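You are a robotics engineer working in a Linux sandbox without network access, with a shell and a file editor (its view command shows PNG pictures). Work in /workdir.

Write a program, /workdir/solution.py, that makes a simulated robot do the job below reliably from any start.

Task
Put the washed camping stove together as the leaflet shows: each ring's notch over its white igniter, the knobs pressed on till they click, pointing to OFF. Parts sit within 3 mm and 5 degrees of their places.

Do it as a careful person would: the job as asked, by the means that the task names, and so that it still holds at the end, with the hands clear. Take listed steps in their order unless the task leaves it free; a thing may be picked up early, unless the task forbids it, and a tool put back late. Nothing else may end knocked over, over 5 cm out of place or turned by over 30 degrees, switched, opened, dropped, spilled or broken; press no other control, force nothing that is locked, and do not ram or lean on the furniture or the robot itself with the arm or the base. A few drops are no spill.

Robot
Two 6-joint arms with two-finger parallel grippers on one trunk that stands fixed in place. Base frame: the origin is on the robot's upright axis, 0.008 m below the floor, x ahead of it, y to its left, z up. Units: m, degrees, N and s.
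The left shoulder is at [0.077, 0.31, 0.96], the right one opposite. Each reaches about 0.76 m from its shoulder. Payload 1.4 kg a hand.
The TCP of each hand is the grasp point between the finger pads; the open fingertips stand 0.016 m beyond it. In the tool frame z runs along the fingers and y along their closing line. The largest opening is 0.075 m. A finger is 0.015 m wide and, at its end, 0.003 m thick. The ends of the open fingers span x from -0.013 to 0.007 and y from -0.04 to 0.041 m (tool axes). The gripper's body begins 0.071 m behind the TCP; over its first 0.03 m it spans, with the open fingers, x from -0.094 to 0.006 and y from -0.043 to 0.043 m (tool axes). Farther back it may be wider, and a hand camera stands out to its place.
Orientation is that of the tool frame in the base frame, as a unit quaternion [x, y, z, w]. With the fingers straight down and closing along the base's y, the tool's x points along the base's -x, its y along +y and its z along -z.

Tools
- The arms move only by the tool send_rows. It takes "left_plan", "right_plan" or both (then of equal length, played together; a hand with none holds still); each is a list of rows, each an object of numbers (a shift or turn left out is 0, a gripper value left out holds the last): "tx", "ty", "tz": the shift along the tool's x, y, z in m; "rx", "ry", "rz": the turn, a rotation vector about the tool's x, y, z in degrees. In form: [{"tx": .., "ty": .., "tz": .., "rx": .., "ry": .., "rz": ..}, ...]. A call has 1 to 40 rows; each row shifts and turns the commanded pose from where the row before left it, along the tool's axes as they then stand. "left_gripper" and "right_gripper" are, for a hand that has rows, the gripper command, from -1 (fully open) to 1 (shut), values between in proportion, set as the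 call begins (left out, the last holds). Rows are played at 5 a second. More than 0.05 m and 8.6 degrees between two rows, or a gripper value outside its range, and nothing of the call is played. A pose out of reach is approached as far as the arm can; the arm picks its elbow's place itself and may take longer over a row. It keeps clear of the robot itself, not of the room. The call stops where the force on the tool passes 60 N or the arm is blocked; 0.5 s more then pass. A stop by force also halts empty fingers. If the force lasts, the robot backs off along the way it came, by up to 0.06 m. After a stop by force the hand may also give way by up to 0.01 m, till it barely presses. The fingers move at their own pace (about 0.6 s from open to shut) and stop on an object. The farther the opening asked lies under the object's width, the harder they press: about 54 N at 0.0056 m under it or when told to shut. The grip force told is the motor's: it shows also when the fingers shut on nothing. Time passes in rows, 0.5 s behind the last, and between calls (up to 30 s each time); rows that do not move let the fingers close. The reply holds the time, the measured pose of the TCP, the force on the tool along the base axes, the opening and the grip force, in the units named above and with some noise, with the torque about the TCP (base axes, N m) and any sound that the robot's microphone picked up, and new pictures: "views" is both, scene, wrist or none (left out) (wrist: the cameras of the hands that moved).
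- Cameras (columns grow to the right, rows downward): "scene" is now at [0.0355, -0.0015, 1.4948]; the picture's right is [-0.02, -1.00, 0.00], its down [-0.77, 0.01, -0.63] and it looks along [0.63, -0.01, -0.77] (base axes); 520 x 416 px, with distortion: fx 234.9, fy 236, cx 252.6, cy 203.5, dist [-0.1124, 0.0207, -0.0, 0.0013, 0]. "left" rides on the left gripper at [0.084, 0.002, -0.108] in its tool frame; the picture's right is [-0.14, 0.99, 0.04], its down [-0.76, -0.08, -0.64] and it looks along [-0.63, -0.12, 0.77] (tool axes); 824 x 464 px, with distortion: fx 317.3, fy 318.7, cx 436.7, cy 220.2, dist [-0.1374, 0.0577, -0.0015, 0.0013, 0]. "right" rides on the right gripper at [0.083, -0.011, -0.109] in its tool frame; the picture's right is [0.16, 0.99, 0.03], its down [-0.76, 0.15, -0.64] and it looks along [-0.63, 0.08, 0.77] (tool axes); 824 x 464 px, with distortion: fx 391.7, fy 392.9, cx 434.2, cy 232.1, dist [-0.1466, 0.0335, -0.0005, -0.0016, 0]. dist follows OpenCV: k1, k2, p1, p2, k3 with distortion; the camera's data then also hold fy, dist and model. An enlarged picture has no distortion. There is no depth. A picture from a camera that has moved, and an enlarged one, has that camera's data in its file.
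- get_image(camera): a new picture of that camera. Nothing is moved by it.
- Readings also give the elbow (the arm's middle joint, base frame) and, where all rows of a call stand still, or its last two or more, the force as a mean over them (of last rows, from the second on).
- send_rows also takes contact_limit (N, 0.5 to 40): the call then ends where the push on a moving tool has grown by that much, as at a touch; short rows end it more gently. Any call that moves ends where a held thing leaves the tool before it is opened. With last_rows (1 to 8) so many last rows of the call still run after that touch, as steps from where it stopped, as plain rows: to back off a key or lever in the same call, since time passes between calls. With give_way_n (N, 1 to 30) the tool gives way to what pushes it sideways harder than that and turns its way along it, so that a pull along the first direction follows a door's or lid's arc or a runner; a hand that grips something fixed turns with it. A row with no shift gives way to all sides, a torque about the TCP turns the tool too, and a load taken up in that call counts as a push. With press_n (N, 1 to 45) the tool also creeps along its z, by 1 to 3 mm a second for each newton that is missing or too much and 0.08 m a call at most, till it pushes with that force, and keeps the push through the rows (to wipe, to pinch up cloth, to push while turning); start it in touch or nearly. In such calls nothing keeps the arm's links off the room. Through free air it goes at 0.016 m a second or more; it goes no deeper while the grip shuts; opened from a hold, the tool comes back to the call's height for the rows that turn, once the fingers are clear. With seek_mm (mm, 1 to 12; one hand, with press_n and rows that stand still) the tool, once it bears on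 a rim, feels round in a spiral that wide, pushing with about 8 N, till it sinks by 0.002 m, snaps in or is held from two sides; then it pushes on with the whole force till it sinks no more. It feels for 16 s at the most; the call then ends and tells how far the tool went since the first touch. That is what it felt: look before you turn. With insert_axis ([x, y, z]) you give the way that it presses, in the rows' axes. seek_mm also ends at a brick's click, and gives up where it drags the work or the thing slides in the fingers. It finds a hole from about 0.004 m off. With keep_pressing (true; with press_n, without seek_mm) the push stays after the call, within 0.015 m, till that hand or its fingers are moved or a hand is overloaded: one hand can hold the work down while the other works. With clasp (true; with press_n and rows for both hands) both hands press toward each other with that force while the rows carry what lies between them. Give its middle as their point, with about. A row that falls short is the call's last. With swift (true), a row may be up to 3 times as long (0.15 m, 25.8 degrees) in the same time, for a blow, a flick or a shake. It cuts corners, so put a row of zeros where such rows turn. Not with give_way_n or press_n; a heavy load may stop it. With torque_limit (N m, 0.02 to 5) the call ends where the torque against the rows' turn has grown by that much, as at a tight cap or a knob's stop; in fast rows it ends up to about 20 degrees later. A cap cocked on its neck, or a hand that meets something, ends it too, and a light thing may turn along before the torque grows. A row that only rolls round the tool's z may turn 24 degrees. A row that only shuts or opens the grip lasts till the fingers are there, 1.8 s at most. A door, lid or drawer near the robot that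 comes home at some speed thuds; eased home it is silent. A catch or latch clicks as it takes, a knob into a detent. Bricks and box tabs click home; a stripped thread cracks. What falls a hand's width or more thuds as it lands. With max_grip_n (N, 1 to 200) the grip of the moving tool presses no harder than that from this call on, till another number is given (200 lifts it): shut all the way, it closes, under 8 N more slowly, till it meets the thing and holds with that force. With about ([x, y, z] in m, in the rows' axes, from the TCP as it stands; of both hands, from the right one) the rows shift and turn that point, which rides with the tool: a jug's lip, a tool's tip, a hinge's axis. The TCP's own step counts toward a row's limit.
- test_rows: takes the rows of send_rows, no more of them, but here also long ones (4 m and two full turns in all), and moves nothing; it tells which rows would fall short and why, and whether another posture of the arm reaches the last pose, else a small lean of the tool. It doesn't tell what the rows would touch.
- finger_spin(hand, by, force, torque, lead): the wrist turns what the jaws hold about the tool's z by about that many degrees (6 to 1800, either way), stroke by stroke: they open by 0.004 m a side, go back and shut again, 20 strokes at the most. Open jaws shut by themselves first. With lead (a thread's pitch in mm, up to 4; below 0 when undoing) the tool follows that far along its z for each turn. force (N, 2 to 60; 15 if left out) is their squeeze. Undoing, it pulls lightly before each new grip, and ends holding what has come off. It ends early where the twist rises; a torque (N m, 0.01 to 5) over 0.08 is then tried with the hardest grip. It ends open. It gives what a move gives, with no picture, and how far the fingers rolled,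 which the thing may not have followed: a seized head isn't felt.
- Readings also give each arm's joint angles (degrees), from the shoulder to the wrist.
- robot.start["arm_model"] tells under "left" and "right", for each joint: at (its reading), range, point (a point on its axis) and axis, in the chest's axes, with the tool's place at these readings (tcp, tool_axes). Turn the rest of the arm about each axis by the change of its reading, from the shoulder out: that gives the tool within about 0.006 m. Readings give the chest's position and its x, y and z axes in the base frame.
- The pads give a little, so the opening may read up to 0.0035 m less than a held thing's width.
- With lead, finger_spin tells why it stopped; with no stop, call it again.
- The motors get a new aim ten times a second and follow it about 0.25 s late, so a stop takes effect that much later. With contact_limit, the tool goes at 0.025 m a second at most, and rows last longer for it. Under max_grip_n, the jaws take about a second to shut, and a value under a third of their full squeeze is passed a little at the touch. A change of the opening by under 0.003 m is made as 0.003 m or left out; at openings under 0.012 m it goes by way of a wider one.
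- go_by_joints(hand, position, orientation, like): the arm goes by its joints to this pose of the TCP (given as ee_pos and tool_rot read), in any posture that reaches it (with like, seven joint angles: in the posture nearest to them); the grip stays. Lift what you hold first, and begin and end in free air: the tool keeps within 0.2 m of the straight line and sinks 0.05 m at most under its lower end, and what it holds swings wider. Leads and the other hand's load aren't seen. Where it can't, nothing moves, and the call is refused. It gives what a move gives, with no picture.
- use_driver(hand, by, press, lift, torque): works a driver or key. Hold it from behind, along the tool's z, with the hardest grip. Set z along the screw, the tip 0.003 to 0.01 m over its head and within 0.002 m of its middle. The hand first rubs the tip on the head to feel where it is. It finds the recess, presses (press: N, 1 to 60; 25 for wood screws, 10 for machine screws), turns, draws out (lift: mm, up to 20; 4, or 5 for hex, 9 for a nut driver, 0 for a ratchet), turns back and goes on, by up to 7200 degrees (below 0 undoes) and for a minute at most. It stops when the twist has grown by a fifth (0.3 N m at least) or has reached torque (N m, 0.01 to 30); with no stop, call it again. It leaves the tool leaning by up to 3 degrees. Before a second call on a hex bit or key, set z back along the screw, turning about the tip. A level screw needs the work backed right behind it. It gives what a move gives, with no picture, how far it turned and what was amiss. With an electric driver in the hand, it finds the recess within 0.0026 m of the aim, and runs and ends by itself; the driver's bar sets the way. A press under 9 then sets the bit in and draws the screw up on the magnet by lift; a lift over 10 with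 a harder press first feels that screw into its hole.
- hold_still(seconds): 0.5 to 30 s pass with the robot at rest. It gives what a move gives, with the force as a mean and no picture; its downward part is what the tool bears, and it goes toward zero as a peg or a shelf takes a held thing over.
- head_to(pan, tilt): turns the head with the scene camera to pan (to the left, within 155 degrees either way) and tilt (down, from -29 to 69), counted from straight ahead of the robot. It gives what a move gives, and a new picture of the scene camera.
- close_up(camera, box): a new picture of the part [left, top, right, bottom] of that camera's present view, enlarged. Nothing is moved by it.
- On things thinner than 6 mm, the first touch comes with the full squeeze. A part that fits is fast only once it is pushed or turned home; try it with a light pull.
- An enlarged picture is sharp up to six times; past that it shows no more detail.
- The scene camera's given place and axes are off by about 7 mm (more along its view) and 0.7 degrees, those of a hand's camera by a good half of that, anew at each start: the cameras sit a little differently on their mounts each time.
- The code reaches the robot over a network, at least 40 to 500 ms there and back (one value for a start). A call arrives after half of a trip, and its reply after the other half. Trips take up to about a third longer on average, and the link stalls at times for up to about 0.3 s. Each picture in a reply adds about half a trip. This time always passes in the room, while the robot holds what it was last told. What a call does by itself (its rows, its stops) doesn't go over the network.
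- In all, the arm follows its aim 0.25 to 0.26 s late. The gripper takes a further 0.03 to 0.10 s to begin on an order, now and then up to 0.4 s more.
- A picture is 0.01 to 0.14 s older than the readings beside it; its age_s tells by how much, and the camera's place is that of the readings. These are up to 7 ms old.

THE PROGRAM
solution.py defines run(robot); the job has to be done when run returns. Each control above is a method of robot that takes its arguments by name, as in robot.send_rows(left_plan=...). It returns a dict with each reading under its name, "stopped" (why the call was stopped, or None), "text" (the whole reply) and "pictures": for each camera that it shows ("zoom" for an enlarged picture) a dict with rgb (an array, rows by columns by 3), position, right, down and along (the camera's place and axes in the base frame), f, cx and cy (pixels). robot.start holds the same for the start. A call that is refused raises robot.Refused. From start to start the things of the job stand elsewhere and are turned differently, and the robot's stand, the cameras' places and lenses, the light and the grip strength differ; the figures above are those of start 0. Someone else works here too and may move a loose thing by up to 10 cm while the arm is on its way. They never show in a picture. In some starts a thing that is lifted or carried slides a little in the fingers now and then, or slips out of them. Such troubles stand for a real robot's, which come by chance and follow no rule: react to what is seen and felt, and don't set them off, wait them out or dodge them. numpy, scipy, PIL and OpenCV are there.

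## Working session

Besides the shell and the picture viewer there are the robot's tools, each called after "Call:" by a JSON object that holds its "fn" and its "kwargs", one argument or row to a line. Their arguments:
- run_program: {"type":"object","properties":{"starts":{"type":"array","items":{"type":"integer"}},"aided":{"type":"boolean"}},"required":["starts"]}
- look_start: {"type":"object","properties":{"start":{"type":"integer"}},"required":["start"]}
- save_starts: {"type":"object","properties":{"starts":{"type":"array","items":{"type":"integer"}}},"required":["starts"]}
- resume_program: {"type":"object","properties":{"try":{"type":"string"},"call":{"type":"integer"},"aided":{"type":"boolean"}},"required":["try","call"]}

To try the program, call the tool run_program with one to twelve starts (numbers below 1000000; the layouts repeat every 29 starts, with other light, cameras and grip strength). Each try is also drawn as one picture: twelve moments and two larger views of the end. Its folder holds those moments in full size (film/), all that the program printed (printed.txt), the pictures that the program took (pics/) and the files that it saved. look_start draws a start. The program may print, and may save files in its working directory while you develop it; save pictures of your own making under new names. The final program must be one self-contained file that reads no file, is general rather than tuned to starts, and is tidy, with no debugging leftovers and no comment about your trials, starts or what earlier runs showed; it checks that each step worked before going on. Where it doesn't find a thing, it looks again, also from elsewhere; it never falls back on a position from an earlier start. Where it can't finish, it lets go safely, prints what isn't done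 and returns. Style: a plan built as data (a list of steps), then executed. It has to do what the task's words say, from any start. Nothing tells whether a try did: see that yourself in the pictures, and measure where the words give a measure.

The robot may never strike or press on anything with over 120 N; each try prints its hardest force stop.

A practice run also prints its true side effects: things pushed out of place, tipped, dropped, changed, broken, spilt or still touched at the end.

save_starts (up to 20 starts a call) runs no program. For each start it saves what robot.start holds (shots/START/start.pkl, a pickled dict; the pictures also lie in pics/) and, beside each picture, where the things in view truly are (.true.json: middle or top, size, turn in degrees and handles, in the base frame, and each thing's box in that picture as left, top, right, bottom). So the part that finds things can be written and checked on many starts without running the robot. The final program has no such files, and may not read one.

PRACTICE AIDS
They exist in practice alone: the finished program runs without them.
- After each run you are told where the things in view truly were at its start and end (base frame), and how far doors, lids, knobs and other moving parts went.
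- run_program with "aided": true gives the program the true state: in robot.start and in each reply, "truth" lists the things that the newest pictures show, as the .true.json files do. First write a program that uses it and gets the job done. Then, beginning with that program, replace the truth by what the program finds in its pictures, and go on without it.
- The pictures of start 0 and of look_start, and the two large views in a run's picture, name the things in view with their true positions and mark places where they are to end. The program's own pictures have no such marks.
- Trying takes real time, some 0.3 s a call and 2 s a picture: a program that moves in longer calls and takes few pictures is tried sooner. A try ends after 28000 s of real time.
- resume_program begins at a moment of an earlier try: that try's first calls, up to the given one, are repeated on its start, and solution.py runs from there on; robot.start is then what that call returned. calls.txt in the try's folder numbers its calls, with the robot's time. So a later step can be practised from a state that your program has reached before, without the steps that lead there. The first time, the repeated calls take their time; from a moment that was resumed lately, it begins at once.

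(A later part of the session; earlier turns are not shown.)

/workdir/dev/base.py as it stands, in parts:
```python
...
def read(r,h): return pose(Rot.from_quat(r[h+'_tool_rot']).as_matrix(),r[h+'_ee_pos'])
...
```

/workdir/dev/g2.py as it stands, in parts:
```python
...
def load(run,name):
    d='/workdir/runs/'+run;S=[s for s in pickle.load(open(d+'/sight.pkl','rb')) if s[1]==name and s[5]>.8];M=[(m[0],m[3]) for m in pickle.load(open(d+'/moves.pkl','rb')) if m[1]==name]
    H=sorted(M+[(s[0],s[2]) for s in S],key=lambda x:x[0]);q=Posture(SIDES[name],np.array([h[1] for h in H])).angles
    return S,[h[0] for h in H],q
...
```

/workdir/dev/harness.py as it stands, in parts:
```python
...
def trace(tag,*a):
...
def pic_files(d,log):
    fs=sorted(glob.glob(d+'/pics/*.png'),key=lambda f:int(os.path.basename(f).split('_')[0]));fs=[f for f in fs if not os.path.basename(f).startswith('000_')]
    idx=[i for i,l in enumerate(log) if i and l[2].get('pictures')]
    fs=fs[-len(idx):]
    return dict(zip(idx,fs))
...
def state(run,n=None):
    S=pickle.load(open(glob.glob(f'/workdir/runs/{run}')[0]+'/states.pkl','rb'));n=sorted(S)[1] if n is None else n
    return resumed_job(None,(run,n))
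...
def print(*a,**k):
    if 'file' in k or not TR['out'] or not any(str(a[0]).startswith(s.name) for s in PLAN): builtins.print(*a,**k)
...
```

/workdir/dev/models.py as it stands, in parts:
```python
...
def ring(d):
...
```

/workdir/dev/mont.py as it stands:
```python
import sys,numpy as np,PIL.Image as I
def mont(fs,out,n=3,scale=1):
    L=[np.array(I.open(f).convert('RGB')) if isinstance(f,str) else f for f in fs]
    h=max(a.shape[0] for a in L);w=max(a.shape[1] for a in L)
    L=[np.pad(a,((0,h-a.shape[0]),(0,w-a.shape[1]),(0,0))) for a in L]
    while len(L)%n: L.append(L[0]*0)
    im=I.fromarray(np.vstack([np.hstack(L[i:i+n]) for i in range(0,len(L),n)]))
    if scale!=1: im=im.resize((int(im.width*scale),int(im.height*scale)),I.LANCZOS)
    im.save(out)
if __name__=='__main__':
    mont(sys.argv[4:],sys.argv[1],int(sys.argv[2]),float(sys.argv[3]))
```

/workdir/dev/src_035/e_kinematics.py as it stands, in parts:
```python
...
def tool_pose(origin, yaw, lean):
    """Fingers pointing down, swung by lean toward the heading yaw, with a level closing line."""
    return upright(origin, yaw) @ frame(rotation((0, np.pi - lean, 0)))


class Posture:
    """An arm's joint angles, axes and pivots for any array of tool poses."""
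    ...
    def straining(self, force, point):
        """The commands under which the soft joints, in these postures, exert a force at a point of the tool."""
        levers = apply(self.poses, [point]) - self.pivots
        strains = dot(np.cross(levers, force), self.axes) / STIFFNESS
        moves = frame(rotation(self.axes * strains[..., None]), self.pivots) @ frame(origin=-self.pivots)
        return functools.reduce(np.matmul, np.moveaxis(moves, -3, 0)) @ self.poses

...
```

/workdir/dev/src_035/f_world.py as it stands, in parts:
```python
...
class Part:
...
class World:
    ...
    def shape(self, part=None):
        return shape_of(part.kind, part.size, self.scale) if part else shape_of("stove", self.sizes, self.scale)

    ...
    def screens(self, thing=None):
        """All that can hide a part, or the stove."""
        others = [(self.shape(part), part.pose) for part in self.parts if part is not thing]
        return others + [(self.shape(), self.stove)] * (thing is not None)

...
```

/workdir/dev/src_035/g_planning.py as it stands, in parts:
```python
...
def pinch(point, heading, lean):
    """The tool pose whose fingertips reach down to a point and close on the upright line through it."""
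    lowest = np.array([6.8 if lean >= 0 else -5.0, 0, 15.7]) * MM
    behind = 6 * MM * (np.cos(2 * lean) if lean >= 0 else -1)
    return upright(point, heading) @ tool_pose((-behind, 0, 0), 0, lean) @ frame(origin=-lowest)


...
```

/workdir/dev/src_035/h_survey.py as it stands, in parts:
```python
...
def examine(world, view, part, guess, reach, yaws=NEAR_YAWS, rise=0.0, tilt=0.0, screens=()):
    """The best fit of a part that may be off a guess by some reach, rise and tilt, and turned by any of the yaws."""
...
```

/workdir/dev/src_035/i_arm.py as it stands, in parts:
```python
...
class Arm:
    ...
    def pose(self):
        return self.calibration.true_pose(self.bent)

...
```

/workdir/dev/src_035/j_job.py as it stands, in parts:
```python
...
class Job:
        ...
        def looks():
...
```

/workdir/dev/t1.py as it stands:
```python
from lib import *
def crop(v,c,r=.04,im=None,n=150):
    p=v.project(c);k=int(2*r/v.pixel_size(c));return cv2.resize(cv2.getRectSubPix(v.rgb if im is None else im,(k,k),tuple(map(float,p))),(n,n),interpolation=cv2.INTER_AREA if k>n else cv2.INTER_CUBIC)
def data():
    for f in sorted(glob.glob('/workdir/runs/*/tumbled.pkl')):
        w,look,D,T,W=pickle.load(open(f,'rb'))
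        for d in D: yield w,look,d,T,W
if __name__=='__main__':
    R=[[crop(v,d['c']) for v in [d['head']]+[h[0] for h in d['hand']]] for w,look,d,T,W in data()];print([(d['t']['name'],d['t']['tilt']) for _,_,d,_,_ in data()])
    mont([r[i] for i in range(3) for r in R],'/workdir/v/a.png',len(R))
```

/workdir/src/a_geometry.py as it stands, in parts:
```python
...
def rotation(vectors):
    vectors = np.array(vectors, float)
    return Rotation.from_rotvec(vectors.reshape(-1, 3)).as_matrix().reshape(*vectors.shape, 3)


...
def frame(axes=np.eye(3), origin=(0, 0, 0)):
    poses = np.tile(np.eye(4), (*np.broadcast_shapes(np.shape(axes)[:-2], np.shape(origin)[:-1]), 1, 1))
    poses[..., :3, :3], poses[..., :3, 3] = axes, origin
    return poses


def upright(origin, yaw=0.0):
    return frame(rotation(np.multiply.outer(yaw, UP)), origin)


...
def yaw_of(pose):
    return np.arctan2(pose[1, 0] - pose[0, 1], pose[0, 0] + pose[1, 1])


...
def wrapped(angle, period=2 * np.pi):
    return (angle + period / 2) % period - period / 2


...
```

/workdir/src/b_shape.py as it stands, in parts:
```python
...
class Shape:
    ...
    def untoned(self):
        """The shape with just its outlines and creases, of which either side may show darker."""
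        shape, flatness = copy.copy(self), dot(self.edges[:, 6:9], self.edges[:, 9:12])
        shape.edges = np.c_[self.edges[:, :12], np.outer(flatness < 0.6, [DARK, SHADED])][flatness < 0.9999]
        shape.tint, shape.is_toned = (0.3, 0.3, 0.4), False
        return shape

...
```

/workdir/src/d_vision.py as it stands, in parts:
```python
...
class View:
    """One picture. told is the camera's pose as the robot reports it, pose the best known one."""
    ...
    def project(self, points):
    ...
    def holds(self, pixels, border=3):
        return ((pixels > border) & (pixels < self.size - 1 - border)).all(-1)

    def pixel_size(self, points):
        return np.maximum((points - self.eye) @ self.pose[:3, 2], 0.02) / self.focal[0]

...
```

View /workdir/v/a.png

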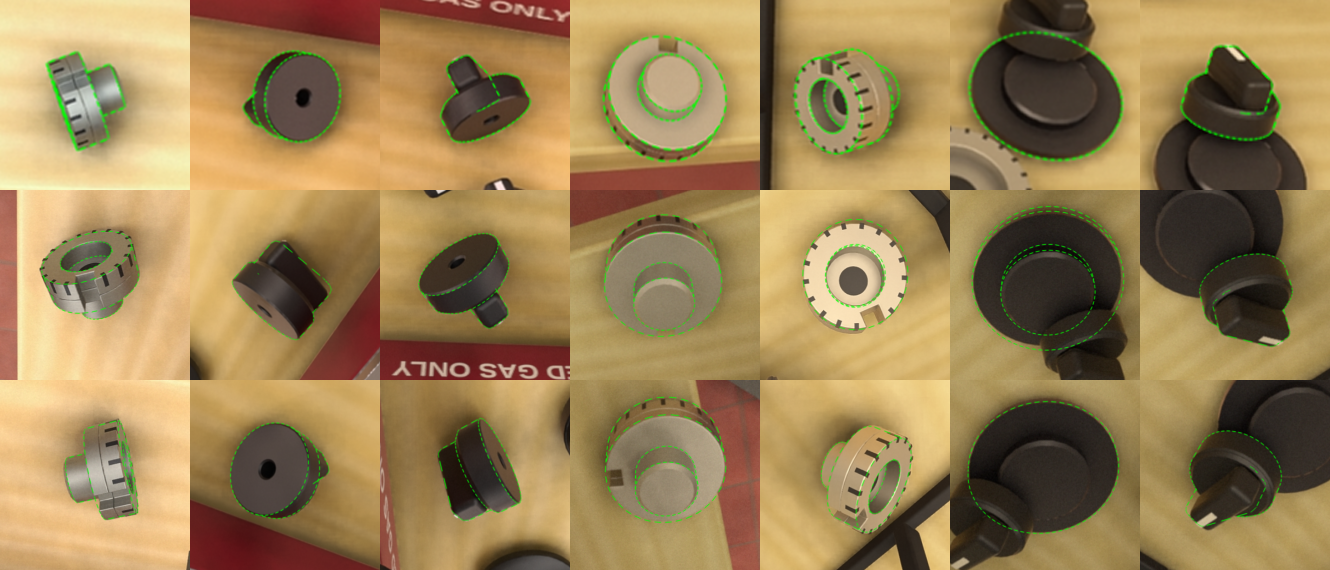

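```bash
cd /workdir/dev && cat > t3.py <<'E'
from t1 import *
import re
def head_caps():
    if os.path.exists('caps.pkl'): return pickle.load(open('caps.pkl','rb'))
    out=[]
    for d in sorted(glob.glob('/workdir/runs/02[56]*')+glob.glob('/workdir/runs/035*')):
        S=pickle.load(open(d+'/states.pkl','rb'));L=pickle.load(open(d+'/log.pkl','rb'));F=pic_files(d,L)
        for m in re.finditer(r'(?m)^(\d+) lead (\w+) cap .* q (0\.[6-9]\d)',open(d+'/trace.txt').read()):
            n=int(m[1]);k=[k for k in S if k>=n]
            if not k or float(m[3])<.63 or L[n][1].get('camera')!='scene': continue
            j=state(os.path.basename(d),min(k));w=j.world;P=[p for p in w.parts if str(p)==m[2]+' cap']
            if not P: continue
            for i in range(n,n-12,-1):
                if i not in F: break
                p=list(L[i][2]['pictures'].values())[0];v=View({**p,'rgb':np.array(PIL.Image.open(F[i]).convert('RGB'))});v.pose=v.told@j.head.tilt_error
                c=P[0].pose[:3,3]
                if v.holds(v.project(c),.035/v.pixel_size(c)): out.append((d[-11:]+f'/{n}',w,P[0],v));break
    for w,look,d,T,W in data():
        if 'cap' in d['t']['name']:
            p=Part('cap','large');w.parts=[q for q in w.parts if str(q)!='large cap'];p.pose=examine(w,d['head'],p,upright([*d['c'][:2],w.table]),.01).pose;out.append(('FLIP',w,p,d['head']))
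    pickle.dump(out,open('caps.pkl','wb'));return out
if __name__=='__main__':
  R=[]
  for name,w,p,v in head_caps():
    sh=w.shape(p).untoned();scr=w.screens(p)
    P=[p.pose,p.pose@frame(rotation((0,np.pi,0)),(0,0,14.2*w.mm))]
    a,b=[fit([v],sh,q,[2*MM,2*MM,.3*MM,.01,.01,1e-5],FINE[1:],scr) for q in P]
    la,lb=a.count/a.share,b.count/b.share
    R.append(((b.quality*lb-a.quality*la)/(lb-la),name,str(p),fmt(a),fmt(b),round(v.pixel_size(p.pose[:3,3])*1e3,2)))
  R.sort(reverse=True);print(len(R))
  for r in R[:9]+R[-2:]: print(f'{r[0]:.2f}',*r[1:])
E
python t3.py
```

```text
75
0.72 /035_start3/563 small cap [sh 0.97 q 0.93 n 63] [sh 0.89 q 0.81 n 133] 0.59
0.70 FLIP large cap [sh 0.75 q 0.69 n 36] [sh 0.79 q 0.70 n 94] 0.62
0.33 035_start18/46 small cap [sh 0.94 q 0.90 n 62] [sh 0.61 q 0.58 n 92] 0.59
0.32 035_start17/46 small cap [sh 1.00 q 0.94 n 63] [sh 0.65 q 0.60 n 91] 0.61
0.32 /035_start0/563 small cap [sh 0.97 q 0.88 n 56] [sh 0.63 q 0.58 n 80] 0.66
0.32 /025_start6/46 small cap [sh 0.97 q 0.92 n 64] [sh 0.65 q 0.58 n 98] 0.6
0.32 025_start21/125 small cap [sh 0.97 q 0.92 n 64] [sh 0.65 q 0.57 n 101] 0.54
0.32 /025_start3/46 small cap [sh 1.00 q 0.95 n 66] [sh 0.63 q 0.59 n 95] 0.6
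0.31 035_start19/45 small cap [sh 0.99 q 0.92 n 65] [sh 0.64 q 0.57 n 100] 0.54
0.22 /035_start0/47 large cap [sh 0.98 q 0.92 n 65] [sh 0.53 q 0.49 n 90] 0.61
0.22 /026_start9/47 medium cap [sh 0.96 q 0.88 n 64] [sh 0.52 q 0.47 n 90] 0.52
```

```bash
cd /workdir/dev && cat > f5.py <<'E'
from lib import *
for head in (0,30,60):
  print('heading',head,'leans',LEANS[:8]/DEG)
  for r in (.35,.42,.48,.54,.58,.62):
    P=np.array([pinch((.06+r,.3,.80),head*DEG,l) for l in LEANS[:8]]);p=Posture(1,P)
    lag=norm((p.straining(-40*UP,FINGERTIPS)-P)[:,:3,3],axis=1);print(r,np.where(p.leeway>0,lag,np.nan))
import re
for d in sorted(glob.glob('/workdir/runs/02[56]*')+glob.glob('/workdir/runs/035*')):
    T=open(d+'/trace.txt').read();print(d[-11:],re.findall(r'press (\d+) .*snap',T),re.findall(r'leg knob . \w+ lean (\d+).*True',T))
E
python f5.py
```

```text
heading 0 leans [-10.   0.  10.  15.  20.  27.  34.  40.]
0.35 [0.1  0.08 0.1  0.12 0.14 0.17 0.21 0.23]
0.42 [0.12 0.11 0.12 0.14 0.16 0.19 0.22 0.25]
0.48 [ nan  nan 0.15 0.16 0.18 0.21 0.24 0.27]
0.54 [ nan  nan  nan 0.19 0.21 0.23 0.26 0.29]
0.58 [ nan  nan  nan  nan  nan 0.25 0.28 0.31]
0.62 [ nan  nan  nan  nan  nan  nan 0.3  0.32]
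heading 30 leans [-10.   0.  10.  15.  20.  27.  34.  40.]
0.35 [0.09 0.08 0.1  0.11 0.13 0.16 0.19 0.21]
0.42 [0.12 0.11 0.12 0.14 0.15 0.18 0.21 0.23]
0.48 [ nan  nan 0.15 0.16 0.18 0.2  0.23 0.25]
0.54 [ nan  nan  nan  nan 0.2  0.22 0.25 0.27]
0.58 [ nan  nan  nan  nan  nan 0.24 0.27 0.29]
0.62 [nan nan nan nan nan nan nan 0.3]
heading 60 leans [-10.   0.  10.  15.  20.  27.  34.  40.]
0.35 [0.09 0.09 0.1  0.11 0.12 0.13 0.14 0.15]
0.42 [0.12 0.12 0.12 0.13 0.14 0.15 0.16 0.17]
0.48 [ nan 0.14 0.15 0.16 0.16 0.18 0.19 0.2 ]
0.54 [ nan  nan  nan  nan  nan 0.2  0.21 0.23]
0.58 [nan nan nan nan nan nan nan nan]
0.62 [nan nan nan nan nan nan nan nan]
/025_start2 ['38', '38', '34'] ['15', '10', '15']
025_start21 ['34', '34', '34'] ['27', '20', '15']
/025_start3 ['34', '34', '34'] ['15', '15', '34']
/025_start4 ['34', '38', '38'] ['10', '27', '20']
/025_start5 [] []
/025_start6 ['14', '14', '14'] ['10', '15', '15']
026_start11 ['8', '14', '8'] ['10', '10', '15']
026_start12 ['38', '30', '38'] ['10', '10', '20']
026_start13 ['8', '14', '14'] ['20', '15', '10']
026_start14 ['14', '8', '8'] ['10', '0', '15']
/026_start5 [] []
/026_start7 ['30', '34', '34'] ['10', '27', '20']
/026_start8 ['34', '34', '38'] ['10', '27', '10']
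/026_start9 ['20', '14', '14'] ['10', '15', '10']
/035_start0 [] []
035_start16 ['30', '25', '42'] ['10', '10', '27']
035_start17 ['38', '34', '34'] ['10', '15', '27']
035_start18 ['38', '38', '34'] ['27', '0', '15']
035_start19 ['34', '38', '38'] ['15', '10', '10', '15']
035_start20 [] []
/035_start3 ['34', '38'] ['15', '15', '34', '34', '27', '27', '10', '20']
/035_start5 ['34', '34', '30'] ['20', '27', '15']
```

```bash
cd /workdir/dev && cat > f6.py <<'E'
from lib import *
R=[]
for d in sorted(glob.glob('/workdir/runs/0*')):
    if not os.path.exists(d+'/moves.pkl'): continue
    try: M=pickle.load(open(d+'/moves.pkl','rb'));L=pickle.load(open(d+'/log.pkl','rb'))
    except Exception as e: continue
    for m in M:
        if len(m)<7: continue
        n,name,c,r,load,F,opt=m;lag=norm((c-r)[:3,3]);st=L[n][2].get('stopped') or ''
        if .185<lag<.4 or 'blocked' in st:
            A=Posture(SIDES[name],np.array([r,c])).angles/DEG
            R.append((lag,d[-11:],n,load,F.round(0),(A[1]-A[0]).round(0),len(L[n][1].get(name+'_plan',[])),st[11:50],L[n][2].get('heard')))
for r in sorted(R,key=lambda r:r[0]): print(f'{r[0]:.3f}',*r[1:])
E
python f6.py
```

```text
0.186 /035_start0 177 None [ 3. -2.  1.] [-18.  10.  -7.  -8.   2.  -1.] 40  None
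0.186 025_start21 318 None [-2.  3. -1.] [-19.  12.  -9.  -7.   4.  -3.] 40  None
0.186 035_start19 246 None [-3. -2. -1.] [ 17.  13.   2. -20.  -2.   1.] 40  None
0.187 026_start12 242 None [-3.  2. -1.] [-18.  14.   2. -20.   2.  -1.] 40  None
0.188 /025_start3 232 None [-0.  1. -1.] [-32.  -9.  -2.  21.  -2.   7.] 40  None
0.188 026_start11 305 None [-3.  3. -1.] [-18.  13.   3. -20.   4.  -3.] 40  None
0.188 /020_start0 399 None [-0.  1. -2.] [-32.  -8.  -4.  23.   2.  -4.] 40  None
0.189 /035_start0 318 None [-1. -1.  0.] [-19.  12.  -7.  -9.   4.  -3.] 40  None
0.189 025_start21 635 knob [ 3. -2. 34.] [-0. 13.  7. 12. -2.  0.] 2  snap
0.189 /025_start2 197 None [-4.  2. -1.] [-19.  12.  -6. -12.   3.  -1.] 40  None
0.189 035_start18 678 None [-2.  2. -0.] [-16.  10.   7. -20.  -2.   2.] 40  None
0.190 /017_start3 354 knob [-4. -1. 21.] [-0.  9.  3. 18.  3.  2.] 2  None
0.191 /017_start3 256 knob [-3. -1. 39.] [ 0. 15.  8.  7. -3. -0.] 2  snap
0.192 019_start21 85 None [ 4.  2. 28.] [ 0. 11.  7. 15.  0.  0.] 3  None
0.193 022_start21 647 knob [ 1.  1. 32.] [ 0. 13.  7. 12. -3.  0.] 2  snap
0.194 /022_start0 359 None [-3. -3. -1.] [ 19.  14.  -7. -11.  -6.   4.] 40  None
0.194 035_start16 712 knob [-2.  0. 41.] [ 0. 13.  9. 15.  3.  0.] 1  snap
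0.198 /020_start0 461 None [2. 1. 1.] [ 18.  15.   0. -22.  -1.  -0.] 40  None
0.199 /020_start0 389 None [-4. -2. -0.] [ 19.  15.  -1. -20.  -4.   1.] 40  None
0.200 /025_start4 686 knob [ 0. -1. 32.] [ 0. 13.  8. 15.  0.  0.] 2  None
0.200 /025_start2 358 None [-2.  2. -1.] [-18.  15.  -1. -21.   0.   1.] 40  None
0.201 /020_start0 341 None [-1. -1. -1.] [ 19.  16.  -4. -16.  -7.   3.] 40  None
0.202 /019_start3 127 None [-2. -1. 30.] [-0. 10.  7. 21. -0. -0.] 3  None
0.203 /017_start3 355 knob [-3. -1. 22.] [-0.  9.  3. 19.  3.  3.] 2  None
0.205 019_start21 101 None [ 3. -0. 35.] [-0. 14.  8. 12.  1.  0.] 2  None
0.209 /022_start1 79 None [-4.  2. -0.] [-19.  13.  -7. -11.  -7.   6.] 40  None
0.209 /026_start8 552 None [ 0. -1.  1.] [-19.  14.   1. -15.  -5.   6.] 40  None
0.210 /035_start3 1134 knob [ 2. -0. 33.] [ 0. 13.  8. 14. -7. -0.] 2  None
0.210 /025_start3 818 knob [ 4.  0. 34.] [ 0. 13.  7. 15. -7.  0.] 2  snap
0.210 /020_start0 303 None [ 1.  0. -1.] [-35.  -7.  -7.  28.   3.  -9.] 40  None
0.211 /017_start3 356 knob [ 3.  2. 25.] [-0. 10.  4. 17.  3.  3.] 2  None
0.212 /020_start0 351 None [ 1.  1. -1.] [-35.  -8.  -6.  27.   3.  -9.] 40  None
0.215 /020_start0 471 None [ 2. -1.  0.] [-36.  -9.  -5.  26.   1.  -0.] 40  None
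0.217 026_start13 364 None [0. 0. 0.] [ 22.  13.  -6. -12.  -5.   4.] 40  None
0.218 035_start16 127 None [-0. -0.  0.] [-22.  14.  -5. -12.   4.  -4.] 40  None
0.219 028_start16 72 None [-4.  4. -0.] [-22.  14.  -6. -12.   4.  -4.] 40  None
0.220 /025_start4 687 knob [ 2. -1. 36.] [ 0. 14.  9. 16.  0.  1.] 2  snap
0.220 017_start24 187 None [2. 1. 0.] [38. -8. -8. 26.  0.  4.] 40  None
0.221 /035_start3 552 small cap [-1.  0.  0.] [ 24.  18. -33.   9. -19.  26.] 16 row 5 (left hand): the held thing left  None
0.221 /035_start3 255 None [-2.  1. -1.] [-36. -12.   1.  22.  -1.   3.] 40  None
0.223 031_start18 19 None [  2. -10.  23.] [-23. -64. 102. -46.  29. -88.] 24  None
0.223 /017_start3 357 knob [ 0.  1. 30.] [-0. 11.  4. 17.  3.  2.] 2  None
0.230 020_start21 132 None [ 0. -0. -0.] [-33. -13.   5.  26.  -0.   3.] 40  None
0.234 /020_start3 83 None [-3.  1.  0.] [-21.  23. -18. -11.  10.  -2.] 40  None
0.235 /026_start9 369 medium cap [-2. -0. -0.] [-21.  35. -57.  10.  19. -67.] 17 row 5 (left hand): the held thing left  None
0.235 031_start18 16 None [  2. -10.  24.] [-27. -67. 104. -47.  15.  -3.] 22  None
0.239 /017_start3 339 knob [-5. -4.  2.] [-0. 12.  4. 25.  3. -0.] 4 row 4 (right hand): the arm was blocked None
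0.239 /020_start3 356 None [ 3. -2.  0.] [-39. -13.  -1.  25.  -2.   8.] 40  None
0.241 022_start24 203 None [-2.  2. -1.] [-25.  16.  -3. -19.   4.  -3.] 40  None
0.242 020_start24 204 None [-2.  2. -1.] [-25.  16.  -3. -20.   4.  -3.] 40  None
0.243 019_start21 118 None [ 0. -0.  1.] [ 0. 13.  6. 25.  1.  0.] 3 row 3 (left hand): the arm was blocked  None
0.243 /026_start9 207 None [ 0. -0. -0.] [-43. -13.  -1.  21.  -0.   2.] 40  None
0.248 /035_start3 1135 knob [-2.  3.  3.] [-0. 17.  7. 18. -9.  0.] 2 row 2 (left hand): the arm was blocked; snap
0.248 019_start21 86 None [-5. -3.  3.] [ 0. 16.  7. 19.  1.  0.] 2 row 2 (right hand): the arm was blocked None
0.252 035_start19 290 None [-2.  2.  0.] [-24.  14.  -9. -12.  -1.  -0.] 40  None
0.252 /025_start6 371 None [ 2. -2.  0.] [-25.  17.  -8. -16.   4.  -2.] 40  None
0.252 019_start21 102 None [-4.  2.  4.] [ 0. 18.  8. 16.  1.  0.] 2 row 2 (left hand): the arm was blocked  None
0.253 017_start24 173 None [-0.  2. -0.] [-27.  15.  -6. -17.   4.  -4.] 40  None
0.255 /025_start6 420 None [ 0. -2. -1.] [ 24.  15.  -8. -14.   1.  -0.] 40  None
0.258 /019_start3 128 None [-1.  0.  3.] [ 0. 13.  8. 29. -1. -0.] 2 row 2 (left hand): the arm was blocked  None
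0.260 /017_start3 358 knob [-5. -3.  6.] [-0. 15.  3. 19.  3.  3.] 2 row 2 (right hand): the arm was blocked None
0.261 /019_start3 92 None [-11.  -8.  12.] [ 0. 12.  5. 26. -1. -0.] 5 row 5 (right hand): the arm was blocked None
0.269 /026_start7 213 None [-4. -3. -1.] [ 27.  14.  -9. -11.  -1.   1.] 40  None
0.277 026_start11 54 None [-3.  2.  0.] [-27.  14. -10. -10.  -6.   4.] 40  None
0.277 /017_start0 185 None [1. 0. 0.] [-26.  20. -14. -15.   7.  -3.] 40  None
0.282 022_start27 230 None [4. 2. 1.] [ 26.  20. -11. -16.  -3.   1.] 40  None
0.306 /017_start0 202 None [ 0. -0. -0.] [ 47. -15.  -2.  37.  -3.   8.] 40  None
0.320 017_start24 231 None [-1.  1. -1.] [-29.  22. -20. -13.  -0.  -1.] 40  None
0.337 017_start24 220 None [-4.  2. -0.] [-31.  22. -21. -13.  -0.  -1.] 40  None
0.360 /025_start3 501 support [-2.  0. -0.] [-37.  33. -53.  20.   4.  -6.] 22 row 5 (left hand): the held thing left  None
0.361 020_start27 218 None [2. 2. 2.] [ 33.  26. -11. -24.  -3.   2.] 40  None
0.366 017_start24 236 None [ 2.  1. -0.] [ 57. -21.   4.  34.   2.  -0.] 40  None
0.368 017_start24 225 None [ 0. -1. -1.] [ 57. -21.   5.  33.   2.  -1.] 40  None
```

```bash
cd /workdir/dev && cat > f7.py <<'E'
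from lib import *
import re
for run in ('026','035'):
  for d in sorted(glob.glob(f'/workdir/runs/{run}*')):
    N={int(m[1]) for m in re.finditer(r'(?m)^(\d+) seated (\w+ cap|support)',open(d+'/trace.txt').read())};out=[]
    for l in looks(os.path.basename(d),lambda l:l['n'] in N):
        if l['run']!=os.path.basename(d): continue
        w=l['world'];l['part'].pose=l['pose'];w.parts.append(l['part']);ring=min([p for p in w.parts if p.kind=='ring'],key=lambda p:norm(p.pose[:3,3]-l['pose'][:3,3]))
        r=examine(w,l['view'],ring,ring.pose,3*MM,rise=1*MM,screens=[l['fingers']])
        t=[t for t in l['truth'] if t['name']==ring.size+' burner ring']
        e=wrapped(yaw_of(r.pose)-yaw_of(w.stove))/DEG
        out.append(f"{l['kind'][0]} {r.quality:.2f}/{r.count} {e:+.1f}({wrapped(t[0]['yaw']-yaw_of(l['W'])/DEG,360) if t and l['W'] is not None else np.nan:+.0f})")
    print(d[-7:],' | '.join(out[:7]))
for out,lean in((.27,8),(.46,30),(.44,24)): p=Posture(1,tool_pose((.06+out,.3,1.01),0,lean*DEG));print(p.angles/DEG)
for z in (1.02,1.1,1.2): print(Posture(1,tool_pose((0.145,0.535,z),70*DEG,12*DEG)).angles/DEG)
E
python f7.py
```

```text
start11 c 0.00/0 +97.2(+0) | c 0.00/0 +97.2(+1) | c 0.00/0 +97.2(+1) | s 0.00/0 +97.2(+1) | s 0.00/0 +97.2(+0) | s 0.00/0 +97.2(+1)
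start12 c 0.00/0 +93.2(+0) | c 0.94/11 -0.5(-1) | c 0.00/0 +93.2(-1) | s 0.00/0 +93.2(+0) | s 0.76/14 +0.3(-1) | s 0.00/0 +93.2(-1)
start13 c 0.95/8 +0.3(+0) | c 0.00/0 +95.6(-1) | c 0.00/0 +95.6(-3) | s 0.00/0 +95.6(-1) | s 0.00/0 +95.6(-3) | s 0.00/0 +95.6(+0)
start14 c 0.00/0 +81.5(-1) | c 0.00/0 +81.5(+0) | c 0.00/0 +81.5(+0) | s 0.00/0 +81.5(-1) | s 0.00/0 +81.5(+0) | s 0.00/0 +81.5(+0)
_start5 c 0.00/0 +76.2(+0) | c 0.96/8 +0.1(+0) | c 0.00/0 +76.2(-1) | s 0.00/0 +76.2(+0)
_start7 c 0.95/12 -2.8(-3) | c 0.00/0 +82.0(+0) | c 0.00/0 +82.0(+1) | s 0.00/0 +82.0(+0) | s 0.00/0 +82.0(+1) | s 0.00/0 +82.0(-3)
_start8 c 0.00/0 +89.3(+0) | c 0.00/0 +89.3(+0) | c 0.00/0 +89.3(+0) | s 0.00/0 +89.3(+0) | s 0.00/0 +89.3(+0) | s 0.00/0 +89.3(-1)
_start9 c 0.00/0 +85.5(+0) | c 0.00/0 +85.5(+0) | c 0.00/0 +85.5(+0) | s 0.00/0 +85.5(+0) | s 0.00/0 +85.5(+0) | s 0.00/0 +85.5(+0)
_start0 c 0.94/11 +1.5(+2) | c 0.00/0 +98.6(+1) | c 0.93/10 +2.9(+3)
start16 c 0.00/0 +81.2(+0) | c 0.00/0 +81.2(-1) | c 0.00/0 +81.2(+0) | s 0.00/0 +81.2(-1) | s 0.00/0 +81.2(+0) | s 0.00/0 +81.2(+0)
start17 c 0.00/0 +84.3(+1) | c 0.00/0 +84.3(-1) | c 0.00/0 +84.3(+0) | s 0.00/0 +84.3(-1) | s 0.00/0 +84.3(+0) | s 0.00/0 +84.3(+1)
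start18 c 0.00/0 +87.2(+0) | c 0.00/0 +87.2(+0) | c 0.00/0 +87.2(+0) | s 0.00/0 +87.2(+0) | s 0.00/0 +87.2(+0) | s 0.00/0 +87.2(+0)
start19 c 0.00/0 +92.3(+0) | c 0.96/10 -0.0(+0) | c 0.97/5 +0.1(+0) | s 0.00/0 +92.3(+0) | s 0.00/0 +92.3(+0) | s 0.00/0 +92.3(+0)
start20 
_start3 c 0.00/0 +82.8(-6) | c 0.94/18 +2.4(-3) | c 0.95/17 +3.1(-2) | c 0.95/13 +2.8(-3) | c 0.95/13 -0.4(-6) | c 0.94/16 -0.3(-6) | c 0.93/15 -0.2(-6)
_start5 c 0.00/0 +76.2(-1) | c 0.00/0 +76.2(+0) | c 0.96/16 -1.4(-2) | s 0.00/0 +76.2(+0) | s 0.00/0 +76.2(-1) | s 0.00/0 +76.2(-4)
[ 0.    2.11 94.76 75.13  0.    0.  ]
[ 0.   24.35 70.38 55.27  0.    0.  ]
[ 0.   25.87 66.48 63.64  0.    0.  ]
[70.11 -5.62 99.91 73.7  -0.02  0.11]
[70.11  0.26 75.04 92.7  -0.02  0.11]
[ 70.11  24.73  13.76 129.51  -0.02   0.11]
```

```bash
cd /workdir/dev && sed -i "s|r=examine(w,l\['view'\],ring,ring.pose,3\*MM,rise=1\*MM,screens=\[l\['fingers'\]\])|r=examine(replace(w,parts=[p for p in w.parts if p.kind!='cap']+[replace(p,pose=p.pose@frame(np.diag([.9,.9,1]),(0,0,.001))) for p in w.parts if p.kind=='cap']),l['view'],ring,ring.pose,2*MM,rise=1*MM,screens=[l['fingers']])|" f7.py && sed -i '/^for out,lean/,$d' f7.py && python f7.py
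```

```text
start11 c 0.49/22 -0.3(+0) | c 0.71/20 +0.5(+1) | c 0.59/19 +0.9(+1) | s 0.47/17 +0.6(+1) | s 0.45/27 +0.2(+0) | s 0.73/16 +0.4(+1)
start12 c 0.75/27 -0.0(+0) | c 0.49/36 -0.4(-1) | c 0.55/30 -0.8(-1) | s 0.67/19 +0.2(+0) | s 0.42/33 -0.2(-1) | s 0.65/30 -0.5(-1)
start13 c 0.71/23 +0.3(+0) | c 0.58/34 -0.3(-1) | c 0.64/22 -2.9(-3) | s 0.50/18 +0.3(-1) | s 0.66/19 -2.5(-3) | s 0.65/16 -0.2(+0)
start14 c 0.61/25 -0.2(-1) | c 0.41/16 +0.3(+0) | c 0.48/24 +0.0(+0) | s 0.52/21 +1.6(-1) | s 0.53/25 +0.5(+0) | s 0.54/27 +0.7(+0)
_start5 c 0.63/19 -0.4(+0) | c 0.69/23 +0.0(+0) | c 0.53/30 -0.4(-1) | s 0.62/18 -0.3(+0)
_start7 c 0.51/38 -2.8(-3) | c 0.59/19 -0.1(+0) | c 0.74/26 +0.3(+1) | s 0.52/16 +0.3(+0) | s 0.69/20 -0.3(+1) | s 0.48/33 -3.2(-3)
_start8 c 0.74/14 -0.4(+0) | c 0.51/20 +0.0(+0) | c 0.53/24 +1.4(+0) | s 0.68/21 -0.1(+0) | s 0.57/30 +1.0(+0) | s 0.73/15 -0.8(-1)
_start9 c 0.53/18 -0.2(+0) | c 0.51/30 +0.1(+0) | c 0.50/13 +0.0(+0) | s 0.41/9 -0.2(+0) | s 0.59/20 -0.6(+0) | s 0.55/28 +0.3(+0)
_start0 c 0.58/30 +1.4(+2) | c 0.55/25 +1.0(+1) | c 0.54/28 +3.0(+3)
start16 c 0.53/20 -0.2(+0) | c 0.70/14 -1.2(-1) | c 0.46/33 +0.4(+0) | s 0.60/16 -1.5(-1) | s 0.51/23 -0.9(+0) | s 0.48/28 +0.1(+0)
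start17 c 0.53/27 +1.3(+1) | c 0.58/28 -0.7(-1) | c 0.60/23 -0.3(+0) | s 0.50/23 -0.7(-1) | s 0.54/17 -1.5(+0) | s 0.60/28 +0.9(+1)
start18 c 0.55/29 -0.1(+0) | c 0.52/21 +0.1(+0) | c 0.89/17 -0.2(+0) | s 0.51/24 +0.5(+0) | s 0.56/13 -1.3(+0) | s 0.70/18 +0.9(+0)
start19 c 0.68/30 +0.5(+0) | c 0.55/34 -0.1(+0) | c 0.73/26 -0.1(+0) | s 0.56/25 +0.9(+0) | s 0.50/28 +0.5(+0) | s 0.76/22 -1.0(+0)
start20 
_start3 c 0.68/33 +0.2(-6) | c 0.57/41 +2.4(-3) | c 0.49/37 +3.2(-2) | c 0.41/34 +2.7(-3) | c 0.77/30 -0.4(-6) | c 0.77/32 -0.5(-6) | c 0.75/35 -0.3(-6)
_start5 c 0.70/18 -0.7(-1) | c 0.65/23 +0.2(+0) | c 0.52/37 -1.5(-2) | s 0.61/19 +1.0(+0) | s 0.36/14 -0.9(-1) | s 0.45/27 -3.9(-4)
```

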